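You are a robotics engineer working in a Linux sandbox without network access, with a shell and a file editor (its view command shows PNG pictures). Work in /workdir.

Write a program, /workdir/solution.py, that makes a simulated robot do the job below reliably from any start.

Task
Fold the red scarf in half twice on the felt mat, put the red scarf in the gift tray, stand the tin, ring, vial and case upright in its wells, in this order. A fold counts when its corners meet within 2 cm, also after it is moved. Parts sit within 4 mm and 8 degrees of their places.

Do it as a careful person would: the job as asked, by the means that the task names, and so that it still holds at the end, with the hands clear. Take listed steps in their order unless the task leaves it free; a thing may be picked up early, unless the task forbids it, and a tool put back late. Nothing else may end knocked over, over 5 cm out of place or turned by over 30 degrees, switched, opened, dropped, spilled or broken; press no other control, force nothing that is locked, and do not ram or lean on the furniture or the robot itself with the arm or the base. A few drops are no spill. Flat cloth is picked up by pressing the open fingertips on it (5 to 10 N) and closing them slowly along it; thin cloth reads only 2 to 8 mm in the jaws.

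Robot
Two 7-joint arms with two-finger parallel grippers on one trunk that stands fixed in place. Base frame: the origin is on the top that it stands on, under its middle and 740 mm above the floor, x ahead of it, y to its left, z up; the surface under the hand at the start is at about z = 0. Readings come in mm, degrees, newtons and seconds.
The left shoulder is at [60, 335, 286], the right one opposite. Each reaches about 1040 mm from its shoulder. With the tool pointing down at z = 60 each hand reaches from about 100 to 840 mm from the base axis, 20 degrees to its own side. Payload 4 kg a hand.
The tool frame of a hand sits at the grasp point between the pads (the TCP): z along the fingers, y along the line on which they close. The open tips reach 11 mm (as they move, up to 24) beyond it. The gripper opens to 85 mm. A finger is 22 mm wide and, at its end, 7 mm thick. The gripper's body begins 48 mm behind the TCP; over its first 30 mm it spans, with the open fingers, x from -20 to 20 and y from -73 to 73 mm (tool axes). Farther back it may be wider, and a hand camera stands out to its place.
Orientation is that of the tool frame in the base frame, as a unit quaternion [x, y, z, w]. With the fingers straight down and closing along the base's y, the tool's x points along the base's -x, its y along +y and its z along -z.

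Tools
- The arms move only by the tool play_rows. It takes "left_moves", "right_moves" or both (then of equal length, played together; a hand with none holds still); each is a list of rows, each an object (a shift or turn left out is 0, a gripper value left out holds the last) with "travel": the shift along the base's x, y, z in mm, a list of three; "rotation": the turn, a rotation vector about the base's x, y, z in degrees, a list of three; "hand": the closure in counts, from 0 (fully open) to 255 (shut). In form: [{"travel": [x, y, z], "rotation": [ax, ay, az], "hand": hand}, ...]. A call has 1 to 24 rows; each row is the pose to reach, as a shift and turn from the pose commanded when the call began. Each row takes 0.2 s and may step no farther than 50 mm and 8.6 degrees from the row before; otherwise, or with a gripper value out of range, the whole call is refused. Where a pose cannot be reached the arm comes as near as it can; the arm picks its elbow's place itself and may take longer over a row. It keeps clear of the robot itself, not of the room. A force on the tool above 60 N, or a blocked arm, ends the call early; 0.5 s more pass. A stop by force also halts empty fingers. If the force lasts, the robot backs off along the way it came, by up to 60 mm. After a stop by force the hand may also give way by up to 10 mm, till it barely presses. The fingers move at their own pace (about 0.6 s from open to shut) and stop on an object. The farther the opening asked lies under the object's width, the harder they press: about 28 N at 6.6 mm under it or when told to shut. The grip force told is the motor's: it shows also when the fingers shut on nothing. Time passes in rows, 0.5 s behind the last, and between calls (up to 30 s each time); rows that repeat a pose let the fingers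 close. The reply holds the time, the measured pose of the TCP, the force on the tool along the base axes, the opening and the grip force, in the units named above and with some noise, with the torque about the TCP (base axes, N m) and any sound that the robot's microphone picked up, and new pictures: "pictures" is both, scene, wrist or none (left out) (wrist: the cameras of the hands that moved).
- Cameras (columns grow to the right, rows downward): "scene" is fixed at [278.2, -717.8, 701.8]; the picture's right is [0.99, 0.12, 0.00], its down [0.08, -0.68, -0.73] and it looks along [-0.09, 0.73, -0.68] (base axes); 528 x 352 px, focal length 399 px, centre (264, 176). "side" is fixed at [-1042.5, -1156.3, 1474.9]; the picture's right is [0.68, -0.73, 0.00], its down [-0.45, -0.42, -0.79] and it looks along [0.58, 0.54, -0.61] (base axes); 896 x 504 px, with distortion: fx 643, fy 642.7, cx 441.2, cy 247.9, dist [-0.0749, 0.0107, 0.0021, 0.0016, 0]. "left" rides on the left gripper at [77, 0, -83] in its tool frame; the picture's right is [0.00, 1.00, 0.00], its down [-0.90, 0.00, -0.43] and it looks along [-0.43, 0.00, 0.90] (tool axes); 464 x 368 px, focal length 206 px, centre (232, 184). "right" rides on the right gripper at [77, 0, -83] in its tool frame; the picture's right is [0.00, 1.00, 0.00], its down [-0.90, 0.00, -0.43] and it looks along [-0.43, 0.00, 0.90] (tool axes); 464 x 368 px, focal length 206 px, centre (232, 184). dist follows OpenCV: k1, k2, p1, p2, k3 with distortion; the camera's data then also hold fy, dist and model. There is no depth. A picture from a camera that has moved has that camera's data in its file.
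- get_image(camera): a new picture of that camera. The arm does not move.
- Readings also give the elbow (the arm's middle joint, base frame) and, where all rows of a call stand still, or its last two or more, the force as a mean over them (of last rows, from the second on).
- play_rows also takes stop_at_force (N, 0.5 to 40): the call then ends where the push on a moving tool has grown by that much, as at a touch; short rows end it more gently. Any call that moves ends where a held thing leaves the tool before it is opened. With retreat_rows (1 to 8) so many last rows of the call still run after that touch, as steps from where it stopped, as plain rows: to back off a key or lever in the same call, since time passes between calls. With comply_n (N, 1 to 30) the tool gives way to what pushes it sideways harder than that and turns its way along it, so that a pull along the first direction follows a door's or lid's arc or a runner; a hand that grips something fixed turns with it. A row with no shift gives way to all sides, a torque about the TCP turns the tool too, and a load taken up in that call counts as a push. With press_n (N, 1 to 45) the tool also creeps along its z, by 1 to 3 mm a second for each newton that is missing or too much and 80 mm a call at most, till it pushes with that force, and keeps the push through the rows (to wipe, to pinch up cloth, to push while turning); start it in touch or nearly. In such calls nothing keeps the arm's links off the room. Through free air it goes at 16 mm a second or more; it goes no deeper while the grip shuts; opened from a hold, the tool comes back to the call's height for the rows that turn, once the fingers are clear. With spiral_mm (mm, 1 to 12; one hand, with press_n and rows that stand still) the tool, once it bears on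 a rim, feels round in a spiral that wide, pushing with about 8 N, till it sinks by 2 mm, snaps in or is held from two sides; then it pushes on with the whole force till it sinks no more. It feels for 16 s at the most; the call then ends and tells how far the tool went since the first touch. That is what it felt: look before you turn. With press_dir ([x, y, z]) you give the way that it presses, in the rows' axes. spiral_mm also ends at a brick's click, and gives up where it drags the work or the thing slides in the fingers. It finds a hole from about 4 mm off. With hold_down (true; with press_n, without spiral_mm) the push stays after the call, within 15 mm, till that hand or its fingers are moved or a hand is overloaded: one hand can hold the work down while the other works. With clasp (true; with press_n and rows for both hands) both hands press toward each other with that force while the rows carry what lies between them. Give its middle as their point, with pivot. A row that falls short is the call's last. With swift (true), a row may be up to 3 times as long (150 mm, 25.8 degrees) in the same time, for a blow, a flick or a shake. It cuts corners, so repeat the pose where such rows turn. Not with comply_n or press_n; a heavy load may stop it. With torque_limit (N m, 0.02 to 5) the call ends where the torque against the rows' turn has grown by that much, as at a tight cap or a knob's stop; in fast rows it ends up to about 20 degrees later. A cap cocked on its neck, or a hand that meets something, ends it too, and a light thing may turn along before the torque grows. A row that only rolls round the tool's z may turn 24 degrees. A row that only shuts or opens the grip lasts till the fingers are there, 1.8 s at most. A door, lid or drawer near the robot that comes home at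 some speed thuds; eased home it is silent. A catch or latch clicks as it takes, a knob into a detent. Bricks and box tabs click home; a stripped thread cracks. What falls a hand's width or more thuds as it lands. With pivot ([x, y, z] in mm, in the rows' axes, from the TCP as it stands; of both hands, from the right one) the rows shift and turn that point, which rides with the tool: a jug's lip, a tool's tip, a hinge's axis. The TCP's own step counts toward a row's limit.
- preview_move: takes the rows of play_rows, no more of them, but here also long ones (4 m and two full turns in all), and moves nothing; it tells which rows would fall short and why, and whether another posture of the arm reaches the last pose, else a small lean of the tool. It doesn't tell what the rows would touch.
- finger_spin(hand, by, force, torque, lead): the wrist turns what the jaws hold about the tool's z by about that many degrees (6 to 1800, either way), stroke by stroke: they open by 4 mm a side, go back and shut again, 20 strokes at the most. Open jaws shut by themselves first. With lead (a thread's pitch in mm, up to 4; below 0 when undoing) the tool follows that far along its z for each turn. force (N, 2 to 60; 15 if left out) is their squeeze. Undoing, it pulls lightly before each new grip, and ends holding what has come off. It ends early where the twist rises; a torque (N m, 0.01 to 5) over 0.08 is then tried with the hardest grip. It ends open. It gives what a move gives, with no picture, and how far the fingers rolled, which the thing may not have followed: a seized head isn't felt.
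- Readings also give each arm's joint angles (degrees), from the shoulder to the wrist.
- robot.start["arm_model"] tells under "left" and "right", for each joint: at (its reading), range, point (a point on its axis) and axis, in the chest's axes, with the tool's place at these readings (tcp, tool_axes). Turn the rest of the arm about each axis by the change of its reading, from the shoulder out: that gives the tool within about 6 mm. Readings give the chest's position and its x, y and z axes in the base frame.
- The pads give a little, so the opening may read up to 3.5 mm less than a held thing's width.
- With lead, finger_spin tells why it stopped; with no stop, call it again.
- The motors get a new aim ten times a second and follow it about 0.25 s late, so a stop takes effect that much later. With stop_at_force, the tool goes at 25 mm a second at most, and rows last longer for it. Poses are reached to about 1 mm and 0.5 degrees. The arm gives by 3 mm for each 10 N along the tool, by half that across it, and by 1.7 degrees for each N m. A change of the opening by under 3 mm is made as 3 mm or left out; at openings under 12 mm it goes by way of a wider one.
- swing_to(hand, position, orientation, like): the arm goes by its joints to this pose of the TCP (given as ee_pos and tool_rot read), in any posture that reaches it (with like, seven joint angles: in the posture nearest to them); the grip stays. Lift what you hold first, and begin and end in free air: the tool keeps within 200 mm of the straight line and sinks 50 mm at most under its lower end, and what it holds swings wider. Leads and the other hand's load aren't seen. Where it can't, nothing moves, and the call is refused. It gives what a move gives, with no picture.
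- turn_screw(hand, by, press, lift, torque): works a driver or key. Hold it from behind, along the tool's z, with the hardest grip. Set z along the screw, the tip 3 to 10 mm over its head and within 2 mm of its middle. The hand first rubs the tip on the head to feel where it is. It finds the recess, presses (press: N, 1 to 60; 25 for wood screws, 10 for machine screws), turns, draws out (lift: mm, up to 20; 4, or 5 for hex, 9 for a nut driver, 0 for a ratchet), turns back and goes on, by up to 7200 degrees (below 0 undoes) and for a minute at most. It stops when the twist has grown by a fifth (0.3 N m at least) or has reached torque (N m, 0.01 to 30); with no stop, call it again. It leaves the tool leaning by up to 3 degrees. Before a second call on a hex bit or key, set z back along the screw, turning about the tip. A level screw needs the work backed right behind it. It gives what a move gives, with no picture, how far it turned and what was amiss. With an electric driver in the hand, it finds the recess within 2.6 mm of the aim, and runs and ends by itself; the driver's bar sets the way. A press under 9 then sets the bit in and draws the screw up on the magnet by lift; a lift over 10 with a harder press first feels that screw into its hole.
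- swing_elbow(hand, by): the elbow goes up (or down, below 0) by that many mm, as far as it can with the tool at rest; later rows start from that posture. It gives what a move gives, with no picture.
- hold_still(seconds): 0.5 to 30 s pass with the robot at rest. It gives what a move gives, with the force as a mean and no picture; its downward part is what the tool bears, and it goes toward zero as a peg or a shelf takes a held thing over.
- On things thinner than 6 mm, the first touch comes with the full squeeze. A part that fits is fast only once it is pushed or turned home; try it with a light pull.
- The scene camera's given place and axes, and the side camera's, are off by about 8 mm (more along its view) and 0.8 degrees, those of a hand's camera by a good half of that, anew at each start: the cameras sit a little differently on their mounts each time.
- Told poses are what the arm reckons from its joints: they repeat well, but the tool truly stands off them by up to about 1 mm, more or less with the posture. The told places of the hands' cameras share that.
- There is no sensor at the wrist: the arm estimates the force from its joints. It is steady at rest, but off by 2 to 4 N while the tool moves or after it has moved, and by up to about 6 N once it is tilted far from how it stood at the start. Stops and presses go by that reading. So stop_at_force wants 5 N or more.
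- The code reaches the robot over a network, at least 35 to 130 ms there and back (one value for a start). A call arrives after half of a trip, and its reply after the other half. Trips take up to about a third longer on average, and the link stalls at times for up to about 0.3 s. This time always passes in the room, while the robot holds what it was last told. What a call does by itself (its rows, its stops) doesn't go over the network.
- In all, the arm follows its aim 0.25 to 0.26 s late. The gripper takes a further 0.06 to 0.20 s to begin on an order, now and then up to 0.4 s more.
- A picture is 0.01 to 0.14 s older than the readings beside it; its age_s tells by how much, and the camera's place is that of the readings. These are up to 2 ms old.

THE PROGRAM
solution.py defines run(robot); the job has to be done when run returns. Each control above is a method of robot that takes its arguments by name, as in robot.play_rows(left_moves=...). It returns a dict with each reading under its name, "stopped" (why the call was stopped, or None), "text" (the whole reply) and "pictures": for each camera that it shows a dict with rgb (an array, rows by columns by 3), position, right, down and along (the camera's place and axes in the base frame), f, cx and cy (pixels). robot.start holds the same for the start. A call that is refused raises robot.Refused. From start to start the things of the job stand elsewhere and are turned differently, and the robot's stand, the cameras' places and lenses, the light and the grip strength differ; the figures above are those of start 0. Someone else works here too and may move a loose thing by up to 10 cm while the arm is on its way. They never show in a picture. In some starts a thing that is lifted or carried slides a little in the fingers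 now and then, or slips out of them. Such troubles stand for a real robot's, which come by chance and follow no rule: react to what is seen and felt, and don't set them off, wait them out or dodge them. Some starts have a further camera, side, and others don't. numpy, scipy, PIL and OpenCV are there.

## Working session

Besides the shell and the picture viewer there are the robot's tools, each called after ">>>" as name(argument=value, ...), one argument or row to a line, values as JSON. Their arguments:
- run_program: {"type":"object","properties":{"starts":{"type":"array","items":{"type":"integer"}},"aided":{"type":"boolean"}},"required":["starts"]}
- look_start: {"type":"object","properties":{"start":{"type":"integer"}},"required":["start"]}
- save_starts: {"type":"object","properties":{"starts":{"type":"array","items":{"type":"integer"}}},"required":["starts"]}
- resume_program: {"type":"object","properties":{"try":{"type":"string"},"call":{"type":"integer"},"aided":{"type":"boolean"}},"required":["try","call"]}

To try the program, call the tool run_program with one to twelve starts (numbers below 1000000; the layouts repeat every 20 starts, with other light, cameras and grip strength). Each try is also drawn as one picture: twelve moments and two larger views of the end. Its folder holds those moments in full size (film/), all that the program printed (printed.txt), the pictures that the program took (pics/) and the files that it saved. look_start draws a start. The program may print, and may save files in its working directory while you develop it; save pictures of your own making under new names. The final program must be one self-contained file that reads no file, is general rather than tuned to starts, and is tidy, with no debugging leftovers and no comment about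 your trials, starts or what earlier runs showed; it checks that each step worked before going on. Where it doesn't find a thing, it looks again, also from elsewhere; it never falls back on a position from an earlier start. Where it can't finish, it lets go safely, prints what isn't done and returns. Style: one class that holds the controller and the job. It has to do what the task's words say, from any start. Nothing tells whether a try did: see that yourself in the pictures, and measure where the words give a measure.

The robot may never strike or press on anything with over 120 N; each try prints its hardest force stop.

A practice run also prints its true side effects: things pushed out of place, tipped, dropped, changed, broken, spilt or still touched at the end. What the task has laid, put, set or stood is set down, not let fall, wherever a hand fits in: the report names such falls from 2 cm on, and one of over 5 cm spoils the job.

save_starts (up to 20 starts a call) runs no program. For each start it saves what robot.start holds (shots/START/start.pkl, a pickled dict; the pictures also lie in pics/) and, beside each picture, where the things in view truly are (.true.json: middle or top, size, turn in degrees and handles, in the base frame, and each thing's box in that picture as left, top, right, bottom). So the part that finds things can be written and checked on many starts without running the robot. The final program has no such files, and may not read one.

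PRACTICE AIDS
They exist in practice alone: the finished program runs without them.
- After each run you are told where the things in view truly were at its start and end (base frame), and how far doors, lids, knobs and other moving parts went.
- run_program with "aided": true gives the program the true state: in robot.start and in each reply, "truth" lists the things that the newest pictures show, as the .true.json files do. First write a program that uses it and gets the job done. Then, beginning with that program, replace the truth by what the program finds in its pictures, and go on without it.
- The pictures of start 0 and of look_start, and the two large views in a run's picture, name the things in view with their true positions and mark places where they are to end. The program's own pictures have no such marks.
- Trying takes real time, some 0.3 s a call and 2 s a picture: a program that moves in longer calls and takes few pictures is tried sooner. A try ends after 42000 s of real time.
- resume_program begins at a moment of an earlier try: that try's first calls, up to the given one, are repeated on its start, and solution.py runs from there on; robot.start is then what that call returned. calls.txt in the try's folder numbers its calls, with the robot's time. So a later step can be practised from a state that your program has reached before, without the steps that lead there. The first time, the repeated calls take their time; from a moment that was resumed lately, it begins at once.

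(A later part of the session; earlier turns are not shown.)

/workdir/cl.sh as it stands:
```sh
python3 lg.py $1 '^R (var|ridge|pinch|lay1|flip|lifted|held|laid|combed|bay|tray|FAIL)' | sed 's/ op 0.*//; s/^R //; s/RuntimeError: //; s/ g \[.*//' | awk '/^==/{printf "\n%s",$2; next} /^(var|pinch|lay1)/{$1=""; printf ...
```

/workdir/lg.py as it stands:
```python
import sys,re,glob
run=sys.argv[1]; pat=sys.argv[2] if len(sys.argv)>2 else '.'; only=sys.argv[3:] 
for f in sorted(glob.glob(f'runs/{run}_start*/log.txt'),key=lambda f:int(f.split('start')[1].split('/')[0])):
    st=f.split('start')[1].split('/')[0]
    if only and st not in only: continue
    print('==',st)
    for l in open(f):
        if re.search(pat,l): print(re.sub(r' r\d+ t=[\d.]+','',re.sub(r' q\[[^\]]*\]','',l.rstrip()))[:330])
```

>>> run_program(
  starts=[120,122,123,124,126,127,129,132,133,136,138,139],
  aided=true,
)

```text
start 120: the program ran to its end; ended at 188 s after 84 calls; force stops 0; side effects: none; picture: runs/204_start120/film.png
truly, at the start (base frame, mm): red scarf middle [400.0, 353.0, 3.0], its own corners [[220.0, 533.0, 3.0], [220.0, 173.0, 3.0], [580.0, 173.0, 3.0], [580.0, 533.0, 3.0]], 100% lying open; felt mat top [460.0, 373.0, 3.0], turned 90.0 degrees; gift tray top [292.0, -37.0, 4.0], turned 90.0 degrees; hair pin tin middle [81.0, -224.0, 13.0], turned -163.0 degrees; wooden scarf ring middle [187.0, -309.0, 13.0], turned 4.0 degrees; glitter vial middle [101.0, -143.0, 21.0], turned -26.0 degrees; brooch case middle [392.0, -306.0, 15.0], turned -133.0 degrees; small wicker basket middle [504.0, -78.0, 20.0], turned -91.0 degrees; gift tray middle [292.0, -77.0, 15.0], turned -90.0 degrees; bare hair stick middle [232.0, -446.0, 22.0],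 turned -90.0 degrees
truly, at the end (base frame, mm): red scarf middle [293.0, -44.0, 11.0], its own corners [[248.0, -129.0, 18.0], [224.0, -128.0, 5.0], [222.0, -128.0, 6.0], [231.0, -124.0, 11.0]], 20% lying open; felt mat top [460.0, 373.0, 3.0], turned 90.0 degrees; gift tray top [292.0, -37.0, 4.0], turned 90.0 degrees; hair pin tin middle [81.0, -224.0, 13.0], turned -163.0 degrees; wooden scarf ring middle [187.0, -309.0, 13.0], turned 4.0 degrees; glitter vial middle [101.0, -143.0, 21.0], turned -26.0 degrees; brooch case middle [392.0, -306.0, 15.0], turned -133.0 degrees; gift tray middle [292.0, -77.0, 15.0], turned -90.0 degrees; small wicker basket middle [506.0, -73.0, 20.0], turned -92.0 degrees; folded teal t-shirt middle [345.0, 768.0, 31.0], turned -89.0 degrees; folded teal t-shirt middle [355.0, 772.0, 10.0], turned -91.0 degrees

start 122: the program ran to its end; ended at 181 s after 83 calls; force stops 0; side effects: none; picture: runs/204_start122/film.png
truly, at the start (base frame, mm): red scarf middle [400.0, 153.0, 3.0], its own corners [[220.0, 333.0, 3.0], [220.0, -27.0, 3.0], [580.0, -27.0, 3.0], [580.0, 333.0, 3.0]], 100% lying open; felt mat top [460.0, 173.0, 3.0], turned 90.0 degrees; gift tray top [292.0, -237.0, 4.0], turned 90.0 degrees; hair pin tin middle [545.0, -533.0, 13.0], turned -57.0 degrees; wooden scarf ring middle [162.0, -542.0, 13.0], turned -142.0 degrees; glitter vial middle [370.0, -502.0, 21.0], turned 82.0 degrees; brooch case middle [302.0, -531.0, 15.0], turned -171.0 degrees; bare hair stick middle [232.0, -646.0, 22.0], turned -90.0 degrees; bare hair stick middle [232.0, -684.0, 22.0], turned -90.0 degrees; bare hair stick middle [232.0, -722.0, 22.0], turned -90.0 degrees; stick rest middle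 [210.0, -685.0, 11.0], turned -90.0 degrees; hair stick pattern card middle [619.0, -845.0, 133.0], turned -90.0 degrees; gift tray middle [292.0, -277.0, 15.0], turned -90.0 degrees; pearl bead middle [260.0, -830.0, 11.0], turned -90.0 degrees; small wicker basket middle [531.0, -291.0, 20.0], turned -88.0 degrees; pearl bead middle [210.0, -830.0, 11.0], turned -90.0 degrees
truly, at the end (base frame, mm): red scarf middle [291.0, -249.0, 12.0], its own corners [[246.0, -330.0, 20.0], [217.0, -321.0, 7.0], [221.0, -327.0, 15.0], [218.0, -318.0, 18.0]], 20% lying open; felt mat top [460.0, 173.0, 3.0], turned 90.0 degrees; gift tray top [292.0, -237.0, 4.0], turned 90.0 degrees; hair pin tin middle [545.0, -533.0, 13.0], turned -57.0 degrees; wooden scarf ring middle [162.0, -542.0, 13.0], turned -142.0 degrees; glitter vial middle [370.0, -502.0, 21.0], turned 82.0 degrees; brooch case middle [302.0, -531.0, 15.0], turned -171.0 degrees; gift tray middle [292.0, -277.0, 15.0], turned -90.0 degrees; small wicker basket middle [532.0, -280.0, 20.0], turned -89.0 degrees; folded teal t-shirt middle [345.0, 568.0, 31.0], turned -89.0 degrees; folded teal t-shirt middle [355.0, 572.0, 10.0], turned -91.0 degrees

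start 123: the program ran to its end; ended at 208 s after 100 calls; force stops 0; side effects: none; picture: runs/204_start123/film.png
truly, at the start (base frame, mm): red scarf middle [400.0, 353.0, 3.0], its own corners [[220.0, 533.0, 3.0], [220.0, 173.0, 3.0], [580.0, 173.0, 3.0], [580.0, 533.0, 3.0]], 100% lying open; felt mat top [460.0, 373.0, 3.0], turned 90.0 degrees; gift tray top [292.0, -38.0, 4.0], turned 90.0 degrees; hair pin tin middle [21.0, -241.0, 13.0], turned 1.0 degrees; wooden scarf ring middle [322.0, -288.0, 13.0], turned 91.0 degrees; glitter vial middle [374.0, -270.0, 21.0], turned -58.0 degrees; brooch case middle [108.0, -138.0, 15.0], turned 102.0 degrees; small wicker basket middle [523.0, -125.0, 20.0], turned -90.0 degrees; gift tray middle [292.0, -78.0, 15.0], turned -90.0 degrees; bare hair stick middle [232.0, -447.0, 22.0], turned -90.0 degrees; bare hair stick middle [232.0, -485.0, 22.0], turned -90.0 degrees; stick rest middle [210.0, -485.0, 11.0], turned -90.0 degrees; bare hair stick middle [232.0, -523.0, 22.0], turned -90.0 degrees
truly, at the end (base frame, mm): red scarf middle [305.0, -34.0, 12.0], its own corners [[262.0, -127.0, 13.0], [238.0, -109.0, 12.0], [241.0, -121.0, 13.0], [259.0, -122.0, 11.0]], 20% lying open; felt mat top [460.0, 373.0, 3.0], turned 90.0 degrees; gift tray top [292.0, -38.0, 4.0], turned 90.0 degrees; hair pin tin middle [21.0, -241.0, 13.0], turned 1.0 degrees; wooden scarf ring middle [322.0, -288.0, 13.0], turned 91.0 degrees; glitter vial middle [374.0, -270.0, 21.0], turned -58.0 degrees; brooch case middle [108.0, -138.0, 15.0], turned 102.0 degrees; gift tray middle [292.0, -78.0, 15.0], turned -90.0 degrees; small wicker basket middle [523.0, -125.0, 20.0], turned -90.0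 degrees; folded teal t-shirt middle [345.0, 768.0, 31.0], turned -89.0 degrees; folded teal t-shirt middle [355.0, 772.0, 10.0], turned -91.0 degrees

start 124: the program ran to its end; ended at 181 s after 83 calls; force stops 0; side effects: none; picture: runs/204_start124/film.png
truly, at the start (base frame, mm): red scarf middle [400.0, 53.0, 3.0], its own corners [[220.0, 233.0, 3.0], [220.0, -127.0, 3.0], [580.0, -127.0, 3.0], [580.0, 233.0, 3.0]], 100% lying open; felt mat top [460.0, 73.0, 3.0], turned 90.0 degrees; gift tray top [292.0, -337.0, 4.0], turned 90.0 degrees; hair pin tin middle [566.0, -609.0, 13.0], turned 148.0 degrees; wooden scarf ring middle [144.0, -638.0, 13.0], turned 179.0 degrees; glitter vial middle [202.0, -559.0, 21.0], turned -104.0 degrees; brooch case middle [487.0, -625.0, 15.0], turned 161.0 degrees; bare hair stick middle [232.0, -784.0, 22.0], turned -90.0 degrees; bare hair stick middle [232.0, -746.0, 22.0], turned -90.0 degrees; bare hair stick middle [232.0, -822.0, 22.0], turned -90.0 degrees; stick rest middle [210.0, -785.0, 11.0], turned -90.0 degrees; pearl bead middle [210.0, -930.0, 11.0], turned -90.0 degrees; pearl bead middle [260.0, -930.0, 11.0], turned -90.0 degrees; spacer bead middle [160.0, -930.0, 8.0], turned -90.0 degrees; bead tray middle [210.0, -1030.0, 5.0], turned -90.0 degrees
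truly, at the end (base frame, mm): red scarf middle [294.0, -342.0, 14.0], its own corners [[243.0, -422.0, 8.0], [219.0, -421.0, 5.0], [217.0, -421.0, 5.0], [230.0, -418.0, 9.0]], 20% lying open; felt mat top [460.0, 73.0, 3.0], turned 90.0 degrees; gift tray top [292.0, -337.0, 4.0], turned 90.0 degrees; hair pin tin middle [566.0, -609.0, 13.0], turned 148.0 degrees; wooden scarf ring middle [144.0, -638.0, 13.0], turned 179.0 degrees; glitter vial middle [202.0, -559.0, 21.0], turned -104.0 degrees; brooch case middle [487.0, -625.0, 15.0], turned 161.0 degrees; gift tray middle [292.0, -377.0, 15.0], turned -90.0 degrees; small wicker basket middle [498.0, -390.0, 20.0], turned -91.0 degrees; folded teal t-shirt middle [345.0, 468.0, 31.0], turned -89.0 degrees; folded teal t-shirt middle [355.0, 472.0, 10.0], turned -91.0 degrees

start 126: the program ran to its end; ended at 195 s after 87 calls; force stops 0; side effects: none; picture: runs/204_start126/film.png
truly, at the start (base frame, mm): red scarf middle [400.0, -47.0, 3.0], its own corners [[220.0, 133.0, 3.0], [220.0, -227.0, 3.0], [580.0, -227.0, 3.0], [580.0, 133.0, 3.0]], 100% lying open; felt mat top [460.0, -27.0, 3.0], turned 90.0 degrees; gift tray top [292.0, -437.0, 4.0], turned 90.0 degrees; hair pin tin middle [270.0, -767.0, 13.0], turned 86.0 degrees; wooden scarf ring middle [413.0, -722.0, 13.0], turned 141.0 degrees; glitter vial middle [91.0, -730.0, 21.0], turned -140.0 degrees; brooch case middle [123.0, -661.0, 15.0], turned 90.0 degrees; bare hair stick middle [232.0, -846.0, 22.0], turned -90.0 degrees; bare hair stick middle [232.0, -884.0, 22.0], turned -90.0 degrees; stick rest middle [210.0, -885.0, 11.0], turned -90.0 degrees; bare hair stick middle [232.0, -922.0, 22.0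], turned -90.0 degrees; spacer bead middle [160.0, -1030.0, 8.0], turned -90.0 degrees; pearl bead middle [210.0, -1030.0, 11.0], turned -90.0 degrees; pearl bead middle [260.0, -1030.0, 11.0], turned -90.0 degrees
truly, at the end (base frame, mm): red scarf middle [295.0, -442.0, 11.0], its own corners [[255.0, -534.0, 9.0], [224.0, -530.0, 4.0], [221.0, -530.0, 8.0], [239.0, -524.0, 11.0]], 21% lying open; felt mat top [460.0, -27.0, 3.0], turned 90.0 degrees; gift tray top [292.0, -437.0, 4.0], turned 90.0 degrees; hair pin tin middle [270.0, -767.0, 13.0], turned 86.0 degrees; wooden scarf ring middle [413.0, -722.0, 13.0], turned 141.0 degrees; glitter vial middle [91.0, -730.0, 21.0], turned -140.0 degrees; brooch case middle [123.0, -661.0, 15.0], turned 90.0 degrees; gift tray middle [292.0, -477.0, 15.0], turned -90.0 degrees; small wicker basket middle [496.0, -487.0, 20.0], turned -90.0 degrees; folded teal t-shirt middle [345.0, 368.0, 31.0], turned -89.0 degrees; folded teal t-shirt middle [355.0, 372.0, 10.0], turned -91.0 degrees

start 127: the program ran to its end; ended at 192 s after 84 calls; force stops 0; side effects: none; picture: runs/204_start127/film.png
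truly, at the start (base frame, mm): red scarf middle [400.0, 353.0, 3.0], its own corners [[220.0, 533.0, 3.0], [220.0, 173.0, 3.0], [580.0, 173.0, 3.0], [580.0, 533.0, 3.0]], 100% lying open; felt mat top [460.0, 373.0, 3.0], turned 90.0 degrees; gift tray top [292.0, -37.0, 4.0], turned 90.0 degrees; hair pin tin middle [210.0, -329.0, 13.0], turned -32.0 degrees; wooden scarf ring middle [321.0, -326.0, 13.0], turned -25.0 degrees; glitter vial middle [134.0, -225.0, 21.0], turned 160.0 degrees; brooch case middle [548.0, -322.0, 15.0], turned -35.0 degrees; small wicker basket middle [529.0, -102.0, 20.0], turned -93.0 degrees; gift tray middle [292.0, -77.0, 15.0], turned -90.0 degrees
truly, at the end (base frame, mm): red scarf middle [291.0, -43.0, 11.0], its own corners [[254.0, -133.0, 14.0], [226.0, -134.0, 5.0], [222.0, -129.0, 4.0], [245.0, -124.0, 8.0]], 20% lying open; felt mat top [460.0, 373.0, 3.0], turned 90.0 degrees; gift tray top [292.0, -37.0, 4.0], turned 90.0 degrees; hair pin tin middle [210.0, -329.0, 13.0], turned -32.0 degrees; wooden scarf ring middle [321.0, -326.0, 13.0], turned -25.0 degrees; glitter vial middle [134.0, -225.0, 21.0], turned 160.0 degrees; brooch case middle [548.0, -322.0, 15.0], turned -35.0 degrees; gift tray middle [292.0, -77.0, 15.0], turned -90.0 degrees; small wicker basket middle [530.0, -103.0, 20.0], turned -94.0 degrees; folded teal t-shirt middle [345.0, 768.0, 31.0], turned -89.0 degrees; folded teal t-shirt middle [355.0, 772.0, 10.0], turned -91.0 degrees

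start 129: the program ran to its end; ended at 187 s after 83 calls; force stops 0; side effects: none; picture: runs/204_start129/film.png
truly, at the start (base frame, mm): red scarf middle [350.0, -97.0, 3.0], its own corners [[170.0, 83.0, 3.0], [170.0, -277.0, 3.0], [530.0, -277.0, 3.0], [530.0, 83.0, 3.0]], 100% lying open; felt mat top [410.0, -77.0, 3.0], turned 90.0 degrees; gift tray top [242.0, -487.0, 4.0], turned 90.0 degrees; hair pin tin middle [11.0, -748.0, 13.0], turned 102.0 degrees; wooden scarf ring middle [230.0, -786.0, 13.0], turned 177.0 degrees; glitter vial middle [86.0, -677.0, 21.0], turned -39.0 degrees; brooch case middle [464.0, -746.0, 15.0], turned -91.0 degrees; small wicker basket middle [462.0, -536.0, 20.0], turned -96.0 degrees; gift tray middle [242.0, -527.0, 15.0], turned -90.0 degrees; folded teal t-shirt middle [295.0, 318.0, 31.0], turned -89.0 degrees; folded teal t-shirt middle [305.0, 322.0, 10.0], turned -91.0 degrees
truly, at the end (base frame, mm): red scarf middle [232.0, -493.0, 10.0], its own corners [[158.0, -576.0, 18.0], [161.0, -570.0, 5.0], [157.0, -571.0, 5.0], [155.0, -568.0, 13.0]], 20% lying open; felt mat top [410.0, -77.0, 3.0], turned 90.0 degrees; gift tray top [242.0, -487.0, 4.0], turned 90.0 degrees; hair pin tin middle [11.0, -748.0, 13.0], turned 102.0 degrees; wooden scarf ring middle [230.0, -786.0, 13.0], turned 177.0 degrees; glitter vial middle [86.0, -677.0, 21.0], turned -39.0 degrees; brooch case middle [464.0, -746.0, 15.0], turned -91.0 degrees; gift tray middle [242.0, -527.0, 15.0], turned -90.0 degrees; small wicker basket middle [462.0, -536.0, 20.0], turned -96.0 degrees; folded teal t-shirt middle [295.0, 318.0, 31.0], turned -89.0 degrees; folded teal t-shirt middle [305.0, 322.0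, 10.0], turned -91.0 degrees; teal t-shirt middle [598.0, 402.0, 40.0], its own corners (two of the hem, then the upper outer ends) [[519.0, 397.0, 9.0], [591.0, 406.0, 9.0], [647.0, 304.0, 9.0], [543.0, 479.0, 9.0]], the middle of its top edge [682.0, 380.0, 13.0], 20% lying open; wicker basket middle [595.0, 393.0, 45.0], turned -90.0 degrees

start 132: the program ran to its end; ended at 180 s after 86 calls; force stops 0; side effects: none; picture: runs/204_start132/film.png
truly, at the start (base frame, mm): red scarf middle [350.0, 3.0, 3.0], its own corners [[170.0, 183.0, 3.0], [170.0, -177.0, 3.0], [530.0, -177.0, 3.0], [530.0, 183.0, 3.0]], 100% lying open; felt mat top [410.0, 23.0, 3.0], turned 90.0 degrees; gift tray top [242.0, -387.0, 4.0], turned 90.0 degrees; hair pin tin middle [75.0, -614.0, 13.0], turned 163.0 degrees; wooden scarf ring middle [369.0, -690.0, 13.0], turned 30.0 degrees; glitter vial middle [469.0, -695.0, 21.0], turned -77.0 degrees; brooch case middle [290.0, -664.0, 15.0], turned -11.0 degrees; bare hair stick middle [182.0, -796.0, 22.0], turned -90.0 degrees; bare hair stick middle [182.0, -834.0, 22.0], turned -90.0 degrees; bare hair stick middle [182.0, -872.0, 22.0], turned -90.0 degrees; stick rest middle [160.0, -835.0, 11.0], turned -90.0 degrees; pearl bead middle [210.0, -980.0, 11.0], turned -90.0 degrees; pearl bead middle [160.0, -980.0, 11.0], turned -90.0 degrees; spacer bead middle [110.0, -980.0, 8.0], turned -90.0 degrees; bead tray middle [160.0, -1080.0, 5.0], turned -90.0 degrees; gift tray middle [242.0, -427.0, 15.0], turned -90.0 degrees
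truly, at the end (base frame, mm): red scarf middle [223.0, -406.0, 13.0], its own corners [[168.0, -508.0, 35.0], [158.0, -471.0, 8.0], [158.0, -476.0, 13.0], [159.0, -494.0, 8.0]], 21% lying open; felt mat top [410.0, 23.0, 3.0], turned 90.0 degrees; gift tray top [242.0, -387.0, 4.0], turned 90.0 degrees; hair pin tin middle [75.0, -614.0, 13.0], turned 163.0 degrees; wooden scarf ring middle [369.0, -690.0, 13.0], turned 30.0 degrees; glitter vial middle [469.0, -695.0, 21.0], turned -77.0 degrees; brooch case middle [290.0, -664.0, 15.0], turned -11.0 degrees; gift tray middle [242.0, -427.0, 15.0], turned -90.0 degrees; small wicker basket middle [457.0, -438.0, 20.0], turned -92.0 degrees; folded teal t-shirt middle [295.0, 418.0, 31.0], turned -89.0 degrees; folded teal t-shirt middle [305.0, 422.0, 10.0], turned -91.0 degrees; teal t-shirt middle [598.0, 502.0, 40.0], its own corners (two of the hem, then the upper outer ends) [[519.0, 497.0, 9.0], [591.0, 506.0, 9.0], [647.0, 404.0, 9.0], [543.0, 579.0, 9.0]], the middle of its top edge [682.0, 480.0, 13.0], 20% lying open; wicker basket middle [595.0, 493.0, 45.0], turned -90.0 degrees
the scarf does not lie inside the tray's bay

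start 133: the program ran to its end; ended at 180 s after 84 calls; force stops 0; side effects: none; picture: runs/204_start133/film.png
truly, at the start (base frame, mm): red scarf middle [400.0, 53.0, 3.0], its own corners [[220.0, 233.0, 3.0], [220.0, -127.0, 3.0], [580.0, -127.0, 3.0], [580.0, 233.0, 3.0]], 100% lying open; felt mat top [460.0, 73.0, 3.0], turned 90.0 degrees; gift tray top [292.0, -337.0, 4.0], turned 90.0 degrees; hair pin tin middle [490.0, -626.0, 13.0], turned -103.0 degrees; wooden scarf ring middle [248.0, -629.0, 13.0], turned 62.0 degrees; glitter vial middle [131.0, -597.0, 21.0], turned -55.0 degrees; brooch case middle [358.0, -616.0, 15.0], turned -176.0 degrees; bare hair stick middle [232.0, -784.0, 22.0], turned -90.0 degrees; bare hair stick middle [232.0, -746.0, 22.0], turned -90.0 degrees; bare hair stick middle [232.0, -822.0, 22.0], turned -90.0 degrees; stick rest middle [210.0, -785.0, 11.0], turned -90.0 degrees; pearl bead middle [210.0, -930.0, 11.0], turned -90.0 degrees; pearl bead middle [260.0, -930.0, 11.0], turned -90.0 degrees; spacer bead middle [160.0, -930.0, 8.0], turned -90.0 degrees; bead tray middle [210.0, -1030.0, 5.0], turned -90.0 degrees; small wicker basket middle [560.0, -394.0, 20.0], turned -97.0 degrees
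truly, at the end (base frame, mm): red scarf middle [296.0, -338.0, 12.0], its own corners [[268.0, -426.0, 12.0], [228.0, -422.0, 11.0], [240.0, -431.0, 13.0], [239.0, -421.0, 16.0]], 21% lying open; felt mat top [460.0, 73.0, 3.0], turned 90.0 degrees; gift tray top [292.0, -337.0, 4.0], turned 90.0 degrees; hair pin tin middle [490.0, -626.0, 13.0], turned -103.0 degrees; wooden scarf ring middle [248.0, -629.0, 13.0], turned 62.0 degrees; glitter vial middle [131.0, -597.0, 21.0], turned -55.0 degrees; brooch case middle [358.0, -616.0, 15.0], turned -176.0 degrees; gift tray middle [292.0, -377.0, 15.0], turned -90.0 degrees; small wicker basket middle [560.0, -394.0, 20.0], turned -97.0 degrees; folded teal t-shirt middle [345.0, 468.0, 31.0], turned -89.0 degrees; folded teal t-shirt middle [355.0, 472.0, 10.0], turned -91.0 degrees

start 136: the program ran to its end; ended at 183 s after 83 calls; force stops 0; side effects: none; picture: runs/204_start136/film.png
truly, at the start (base frame, mm): red scarf middle [400.0, 303.0, 3.0], its own corners [[220.0, 483.0, 3.0], [220.0, 123.0, 3.0], [580.0, 123.0, 3.0], [580.0, 483.0, 3.0]], 100% lying open; felt mat top [460.0, 323.0, 3.0], turned 90.0 degrees; gift tray top [292.0, -87.0, 4.0], turned 90.0 degrees; hair pin tin middle [237.0, -346.0, 13.0], turned -85.0 degrees; wooden scarf ring middle [433.0, -378.0, 13.0], turned 1.0 degrees; glitter vial middle [605.0, -348.0, 21.0], turned -138.0 degrees; brooch case middle [329.0, -384.0, 15.0], turned 121.0 degrees; small wicker basket middle [496.0, -137.0, 20.0], turned -90.0 degrees; gift tray middle [292.0, -127.0, 15.0], turned -90.0 degrees; bare hair stick middle [232.0, -496.0, 22.0], turned -90.0 degrees; bare hair stick middle [232.0, -534.0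, 22.0], turned -90.0 degrees; stick rest middle [210.0, -535.0, 11.0], turned -90.0 degrees
truly, at the end (base frame, mm): red scarf middle [281.0, -95.0, 11.0], its own corners [[216.0, -176.0, 11.0], [206.0, -173.0, 4.0], [205.0, -176.0, 6.0], [210.0, -175.0, 10.0]], 20% lying open; felt mat top [460.0, 323.0, 3.0], turned 90.0 degrees; gift tray top [292.0, -87.0, 4.0], turned 90.0 degrees; hair pin tin middle [237.0, -346.0, 13.0], turned -85.0 degrees; wooden scarf ring middle [433.0, -378.0, 13.0], turned 1.0 degrees; glitter vial middle [605.0, -348.0, 21.0], turned -138.0 degrees; brooch case middle [329.0, -384.0, 15.0], turned 121.0 degrees; gift tray middle [292.0, -127.0, 15.0], turned -90.0 degrees; small wicker basket middle [489.0, -125.0, 20.0], turned -93.0 degrees; folded teal t-shirt middle [345.0, 718.0, 31.0], turned -89.0 degrees; folded teal t-shirt middle [355.0, 722.0, 10.0], turned -91.0 degrees

start 138: the program ran to its end; ended at 188 s after 83 calls; force stops 0; side effects: none; picture: runs/204_start138/film.png
truly, at the start (base frame, mm): red scarf middle [350.0, 353.0, 3.0], its own corners [[170.0, 533.0, 3.0], [170.0, 173.0, 3.0], [530.0, 173.0, 3.0], [530.0, 533.0, 3.0]], 100% lying open; felt mat top [410.0, 373.0, 3.0], turned 90.0 degrees; gift tray top [242.0, -37.0, 4.0], turned 90.0 degrees; hair pin tin middle [373.0, -303.0, 13.0], turned -97.0 degrees; wooden scarf ring middle [189.0, -349.0, 13.0], turned 143.0 degrees; glitter vial middle [449.0, -348.0, 21.0], turned 24.0 degrees; brooch case middle [179.0, -275.0, 15.0], turned -66.0 degrees; small wicker basket middle [482.0, -85.0, 20.0], turned -90.0 degrees; gift tray middle [242.0, -77.0, 15.0], turned -90.0 degrees; hair stick pattern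 card middle [569.0, -645.0, 133.0], turned -90.0 degrees; bare hair stick middle [182.0, -446.0, 22.0], turned -90.0 degrees
truly, at the end (base frame, mm): red scarf middle [238.0, -44.0, 12.0], its own corners [[169.0, -122.0, 25.0], [160.0, -120.0, 14.0], [161.0, -124.0, 24.0], [168.0, -119.0, 19.0]], 20% lying open; felt mat top [410.0, 373.0, 3.0], turned 90.0 degrees; gift tray top [242.0, -37.0, 4.0], turned 90.0 degrees; hair pin tin middle [373.0, -303.0, 13.0], turned -97.0 degrees; wooden scarf ring middle [189.0, -349.0, 13.0], turned 143.0 degrees; glitter vial middle [449.0, -348.0, 21.0], turned 24.0 degrees; brooch case middle [179.0, -275.0, 15.0], turned -66.0 degrees; gift tray middle [242.0, -77.0, 15.0], turned -90.0 degrees; small wicker basket middle [472.0, -72.0, 20.0], turned -95.0 degrees; folded teal t-shirt middle [295.0, 768.0, 31.0], turned -89.0 degrees; folded teal t-shirt middle [305.0, 772.0, 10.0], turned -91.0 degrees

start 139: the program ran to its end; ended at 181 s after 82 calls; force stops 0; side effects: none; picture: runs/204_start139/film.png
truly, at the start (base frame, mm): red scarf middle [350.0, 3.0, 3.0], its own corners [[170.0, 183.0, 3.0], [170.0, -177.0, 3.0], [530.0, -177.0, 3.0], [530.0, 183.0, 3.0]], 100% lying open; felt mat top [410.0, 23.0, 3.0], turned 90.0 degrees; gift tray top [242.0, -387.0, 4.0], turned 90.0 degrees; hair pin tin middle [191.0, -636.0, 13.0], turned 131.0 degrees; wooden scarf ring middle [418.0, -670.0, 13.0], turned 155.0 degrees; glitter vial middle [38.0, -625.0, 21.0], turned -22.0 degrees; brooch case middle [319.0, -651.0, 15.0], turned -34.0 degrees; bare hair stick middle [182.0, -796.0, 22.0], turned -90.0 degrees; bare hair stick middle [182.0, -834.0, 22.0], turned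 -90.0 degrees; stick rest middle [160.0, -835.0, 11.0], turned -90.0 degrees; bare hair stick middle [182.0, -872.0, 22.0], turned -90.0 degrees; gift tray middle [242.0, -427.0, 15.0], turned -90.0 degrees; pearl bead middle [160.0, -980.0, 11.0], turned -90.0 degrees; pearl bead middle [210.0, -980.0, 11.0], turned -90.0 degrees
truly, at the end (base frame, mm): red scarf middle [237.0, -395.0, 12.0], its own corners [[175.0, -480.0, 5.0], [169.0, -473.0, 4.0], [167.0, -477.0, 5.0], [179.0, -478.0, 5.0]], 19% lying open; felt mat top [410.0, 23.0, 3.0], turned 90.0 degrees; gift tray top [242.0, -387.0, 4.0], turned 90.0 degrees; hair pin tin middle [191.0, -636.0, 13.0], turned 131.0 degrees; wooden scarf ring middle [418.0, -670.0, 13.0], turned 155.0 degrees; glitter vial middle [38.0, -625.0, 21.0], turned -22.0 degrees; brooch case middle [319.0, -651.0, 15.0], turned -34.0 degrees; gift tray middle [242.0, -427.0, 15.0], turned -90.0 degrees; small wicker basket middle [489.0, -452.0, 20.0], turned -83.0 degrees; folded teal t-shirt middle [295.0, 418.0, 31.0], turned -89.0 degrees; folded teal t-shirt middle [305.0, 422.0, 10.0], turned -91.0 degrees; teal t-shirt middle [598.0, 502.0, 40.0], its own corners (two of the hem, then the upper outer ends) [[519.0, 497.0, 9.0], [591.0, 506.0, 9.0], [647.0, 404.0, 9.0], [543.0, 579.0, 9.0]], the middle of its top edge [682.0, 480.0, 13.0], 20% lying open; wicker basket middle [595.0, 493.0, 45.0], turned -90.0 degrees
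```

```bash
cd /workdir && sh cl.sh 204
```

```text
120 33.4 33.7; l4.1 r3.6 [1.5, 1.5]; [160,158,160,159] d [1,1] [-2,2];
   flip [-173,-1] [[1,1],[0,13],[2,11],[0,5]] z [4,3,4,4] max 12 top 28
   lifted 0.00 w2.1 [[-5,5],[-3,8],[-4,5],[-10,3]] z [15,10,12,17] max 11 top 106
   held [[28,4],[27,6],[29,3],[22,1]] max 7 w 2.1 2.1 mid [-15,61,-36]
   laid [[24,3],[27,6],[29,2],[21,1]] max 14 w 2.1 2.1 mid [51,-5,-24]
   combed [[6,-2],[0,-2],[-4,-2],[-2,4]] z [18,6,7,10] max 14 top 39 bay [-72,85,-92,91]
   tray [[17,-2],[-7,-1],[-9,-1],[0,3]] z [18,5,6,11] max 29 top 38
122 21.7 21.7; l5.8 r4.7 [1.5, 1.5]; [161,152,158,162] d [-1,1] [-6,1];
   flip [-170,1] [[-2,2],[-1,14],[1,11],[-3,7]] z [4,3,3,4] max 12 top 29
   lifted 0.00 w2.0 [[-9,4],[-5,14],[-4,10],[-13,9]] z [16,3,4,15] max 17 top 101
   held [[27,2],[23,12],[32,9],[22,8]] max 11 w 2.0 2.0 mid [-17,64,-36]
   laid [[24,4],[25,12],[31,11],[21,9]] max 10 w 2.0 2.0 mid [51,-6,-23]
   combed [[-1,1],[-4,1],[3,-6],[2,3]] z [37,26,30,32] max 11 top 39 bay [-77,83,-97,82]
   tray [[20,-6],[-8,3],[-4,-3],[-8,6]] z [20,7,15,18] max 33 top 40
123 16.7 16.9; l6.4 r2.2 r1.1 r2.8 [1.7, 1.7]; [160,143,153,162] d [-2,1] [-10,2];
   flip [-167,2] [[0,1],[-7,9],[0,7],[-1,7]] z [9,3,4,9] max 12 top 26
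   lifted 0.02 w2.3 [[-8,9],[-24,5],[-20,-1],[-13,8]] z [15,3,8,16] max 20 top 110
   held [[33,11],[14,11],[30,10],[30,18]] max 20 w 2.3 2.1 mid [-12,66,-33]
   laid [[32,11],[13,10],[26,8],[29,17]] max 20 w 2.3 2.1 mid [60,2,-24]
   combed [[8,-8],[-8,10],[-8,0],[8,-2]] z [22,17,17,19] max 26 top 46 bay [-71,107,-88,112]
   tray [[12,-7],[-12,11],[-9,-1],[9,-2]] z [13,12,13,11] max 30 top 46
124 26.2 23.3; l5.7 r6.0 [1.7, 1.7]; [149,152,156,155] d [-6,6] [-4,6];
   flip [-178,-2] [[-1,2],[-8,6],[-8,0],[-5,6]] z [5,3,4,4] max 8 top 28
   lifted 0.08 w2.3 [[-17,7],[-13,5],[-22,-5],[-21,9]] z [11,9,15,11] max 15 top 114
   held [[23,7],[23,4],[22,-3],[18,8]] max 12 w 2.3 2.0 mid [-14,62,-33]
   laid [[25,9],[23,4],[20,-3],[17,8]] max 13 w 2.0 2.0 mid [50,-2,-21]
   combed [[11,-4],[-10,0],[-6,2],[5,3]] z [31,24,37,29] max 22 top 48 bay [-75,90,-89,96]
   tray [[16,-2],[-8,0],[-10,0],[3,2]] z [8,5,5,9] max 26 top 45
126 24.9 26.3; l6.3 r4.9 [1.6, 1.6]; [161,159,161,163] d [-2,3] [-2,3];
   flip [-176,-2] [[-4,1],[-2,10],[0,7],[-5,3]] z [5,4,4,4] max 9 top 27
   lifted 0.00 w2.0 [[-12,4],[-6,7],[-6,4],[-19,3]] z [20,17,18,21] max 14 top 121
   held [[22,0],[26,4],[26,-1],[16,1]] max 10 w 2.0 2.0 mid [-17,60,-34]
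   laid [[22,1],[25,5],[26,-1],[15,2]] max 13 w 2.0 2.0 mid [54,-1,-23]
   combed [[0,2],[1,-4],[-2,-4],[0,7]] z [14,5,13,13] max 14 top 39 bay [-74,91,-93,96]
   tray [[20,-4],[-11,0],[-14,0],[4,6]] z [9,4,8,11] max 34 top 39
127 25.6 25.0; l4.1 r6.7 [1.7, 1.7]; [149,159,156,156] d [-7,8] [3,8];
   flip [-176,-1] [[1,4],[-5,5],[-7,-3],[-5,11]] z [5,3,4,4] max 14 top 28
   lifted 0.02 w1.9 [[-7,17],[-5,4],[-10,-4],[-12,19]] z [12,15,21,13] max 24 top 106
   held [[22,13],[31,3],[27,-6],[20,13]] max 22 w 1.9 1.9 mid [-17,59,-35]
   laid [[29,16],[31,4],[23,-5],[21,14]] max 23 w 1.9 1.9 mid [49,-5,-23]
   combed [[17,-3],[-11,-4],[-14,1],[9,5]] z [28,4,15,20] max 37 top 37 bay [-78,88,-94,91]
   tray [[17,-3],[-11,-4],[-15,1],[8,6]] z [14,5,4,8] max 34 top 35
129 27.3 30.4; l5.8 r5.7 [1.5, 1.5]; [158,160,159,161] d [-3,5] [1,5];
   flip [-176,-2] [[1,0],[-2,10],[-3,5],[-5,0]] z [3,3,4,4] max 10 top 27
   lifted 0.00 w2.1 [[-6,3],[-8,5],[-10,0],[-14,1]] z [15,15,18,20] max 10 top 107
   held [[30,5],[25,5],[28,-1],[23,1]] max 11 w 2.1 2.1 mid [-17,61,-37]
   laid [[30,5],[24,6],[25,-1],[22,1]] max 10 w 2.1 2.1 mid [49,-1,-24]
   combed [[2,-4],[1,0],[-2,-1],[0,5]] z [22,6,15,18] max 17 top 33 bay [-97,71,-93,90]
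   tray [[0,-5],[3,1],[-1,0],[-3,3]] z [18,5,5,13] max 15 top 32
132 25.7 23.3; l4.6 r6.2 [1.7, 1.7]; [159,148,159,162] d [-3,1] [-11,1];
   flip [-176,-1] [[0,1],[-7,11],[0,10],[-1,3]] z [4,3,4,4] max 12 top 35
   lifted 0.00 w2.0 [[-7,5],[-12,7],[-7,5],[-13,4]] z [14,11,11,14] max 7 top 111
   held [[26,4],[21,6],[23,1],[23,2]] max 15 w 2.0 2.0 mid [-14,64,-34]
   laid [[22,3],[21,7],[22,1],[21,9]] max 15 w 2.0 2.0 mid [53,0,-23]
   combed [[7,-3],[-3,2],[-4,-1],[0,2]] z [29,23,25,21] max 13 top 36 bay [-104,68,-127,89]
   tray [[7,-21],[-3,16],[-3,11],[-2,-7]] z [35,8,13,8] max 47 top 39
   FAIL the scarf does not lie inside the tray's bay
133 23.4 23.0; l6.6 r6.2 [1.6, 1.6]; [161,159,159,160] d [1,0] [0,4];
   flip [-173,-3] [[-1,17],[2,9],[2,4],[-10,0]] z [9,5,5,5] max 20 top 30
   lifted 0.01 w2.0 [[-9,13],[-7,8],[-7,3],[-20,2]] z [11,8,9,12] max 16 top 110
   held [[18,19],[18,9],[27,5],[18,6]] max 23 w 2.0 2.0 mid [-17,62,-36]
   laid [[20,21],[18,9],[28,9],[18,7]] max 22 w 2.0 2.0 mid [53,-2,-24]
   combed [[20,-2],[-13,5],[-3,-6],[-3,3]] z [20,24,25,24] max 34 top 42 bay [-77,98,-89,109]
   tray [[24,-1],[-16,3],[-4,-6],[-5,4]] z [12,11,13,16] max 40 top 42
136 34.4 34.4; l7.0 r5.5 [1.6, 1.6]; [161,159,161,163] d [-2,4] [-2,4];
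   flip [-172,-3] [[0,2],[0,13],[1,9],[-3,5]] z [4,3,4,4] max 11 top 27
   lifted 0.00 w1.9 [[-1,10],[3,11],[1,6],[-5,10]] z [13,11,14,15] max 9 top 111
   held [[27,12],[28,9],[31,4],[24,9]] max 9 w 1.9 1.9 mid [-19,61,-38]
   laid [[29,13],[29,8],[30,4],[24,9]] max 9 w 1.9 1.9 mid [51,-4,-23]
   combed [[6,-2],[-4,1],[-4,-3],[2,4]] z [17,22,23,19] max 13 top 45 bay [-86,70,-94,86]
   tray [[7,-1],[-3,2],[-4,-1],[1,0]] z [11,4,6,10] max 13 top 42
138 30.1 32.3; l2.7 r5.7 [1.6, 1.6]; [160,161,162,161] d [-1,3] [-1,3];
   flip [-176,-1] [[-1,1],[1,9],[1,5],[-4,3]] z [5,3,4,4] max 8 top 25
   lifted 0.02 w1.9 [[-13,4],[-5,5],[-9,-1],[-17,4]] z [11,7,10,12] max 13 top 107
   held [[27,10],[28,9],[31,4],[22,9]] max 9 w 1.9 1.9 mid [-16,62,-38]
   laid [[23,12],[22,7],[29,4],[20,8]] max 11 w 1.6 1.9 mid [50,-4,-24]
   combed [[9,0],[-10,2],[-4,-4],[5,2]] z [29,19,35,30] max 22 top 39 bay [-86,82,-90,90]
   tray [[4,-1],[-4,1],[-4,-3],[4,2]] z [25,14,24,19] max 14 top 38
139 34.7 32.1; l6.7 r6.5 [1.6, 1.6]; [158,148,160,159] d [-1,-1] [-12,0];
   flip [-180,5] [[-1,1],[-10,9],[-5,6],[-3,1]] z [7,3,4,6] max 13 top 39
   lifted 0.01 w1.9 [[-7,5],[-18,6],[-17,2],[-20,1]] z [13,12,13,16] max 14 top 111
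   held [[25,1],[20,8],[23,0],[20,1]] max 8 w 1.9 1.9 mid [-14,61,-34]
   laid [[25,2],[20,8],[22,2],[19,2]] max 7 w 1.9 1.9 mid [46,0,-21]
   combed [[6,-5],[-3,4],[-6,0],[3,1]] z [17,11,14,16] max 14 top 47 bay [-75,81,-92,87]
   tray [[2,-3],[-4,4],[-6,0],[6,-1]] z [5,4,5,5] max 12 top 47
```

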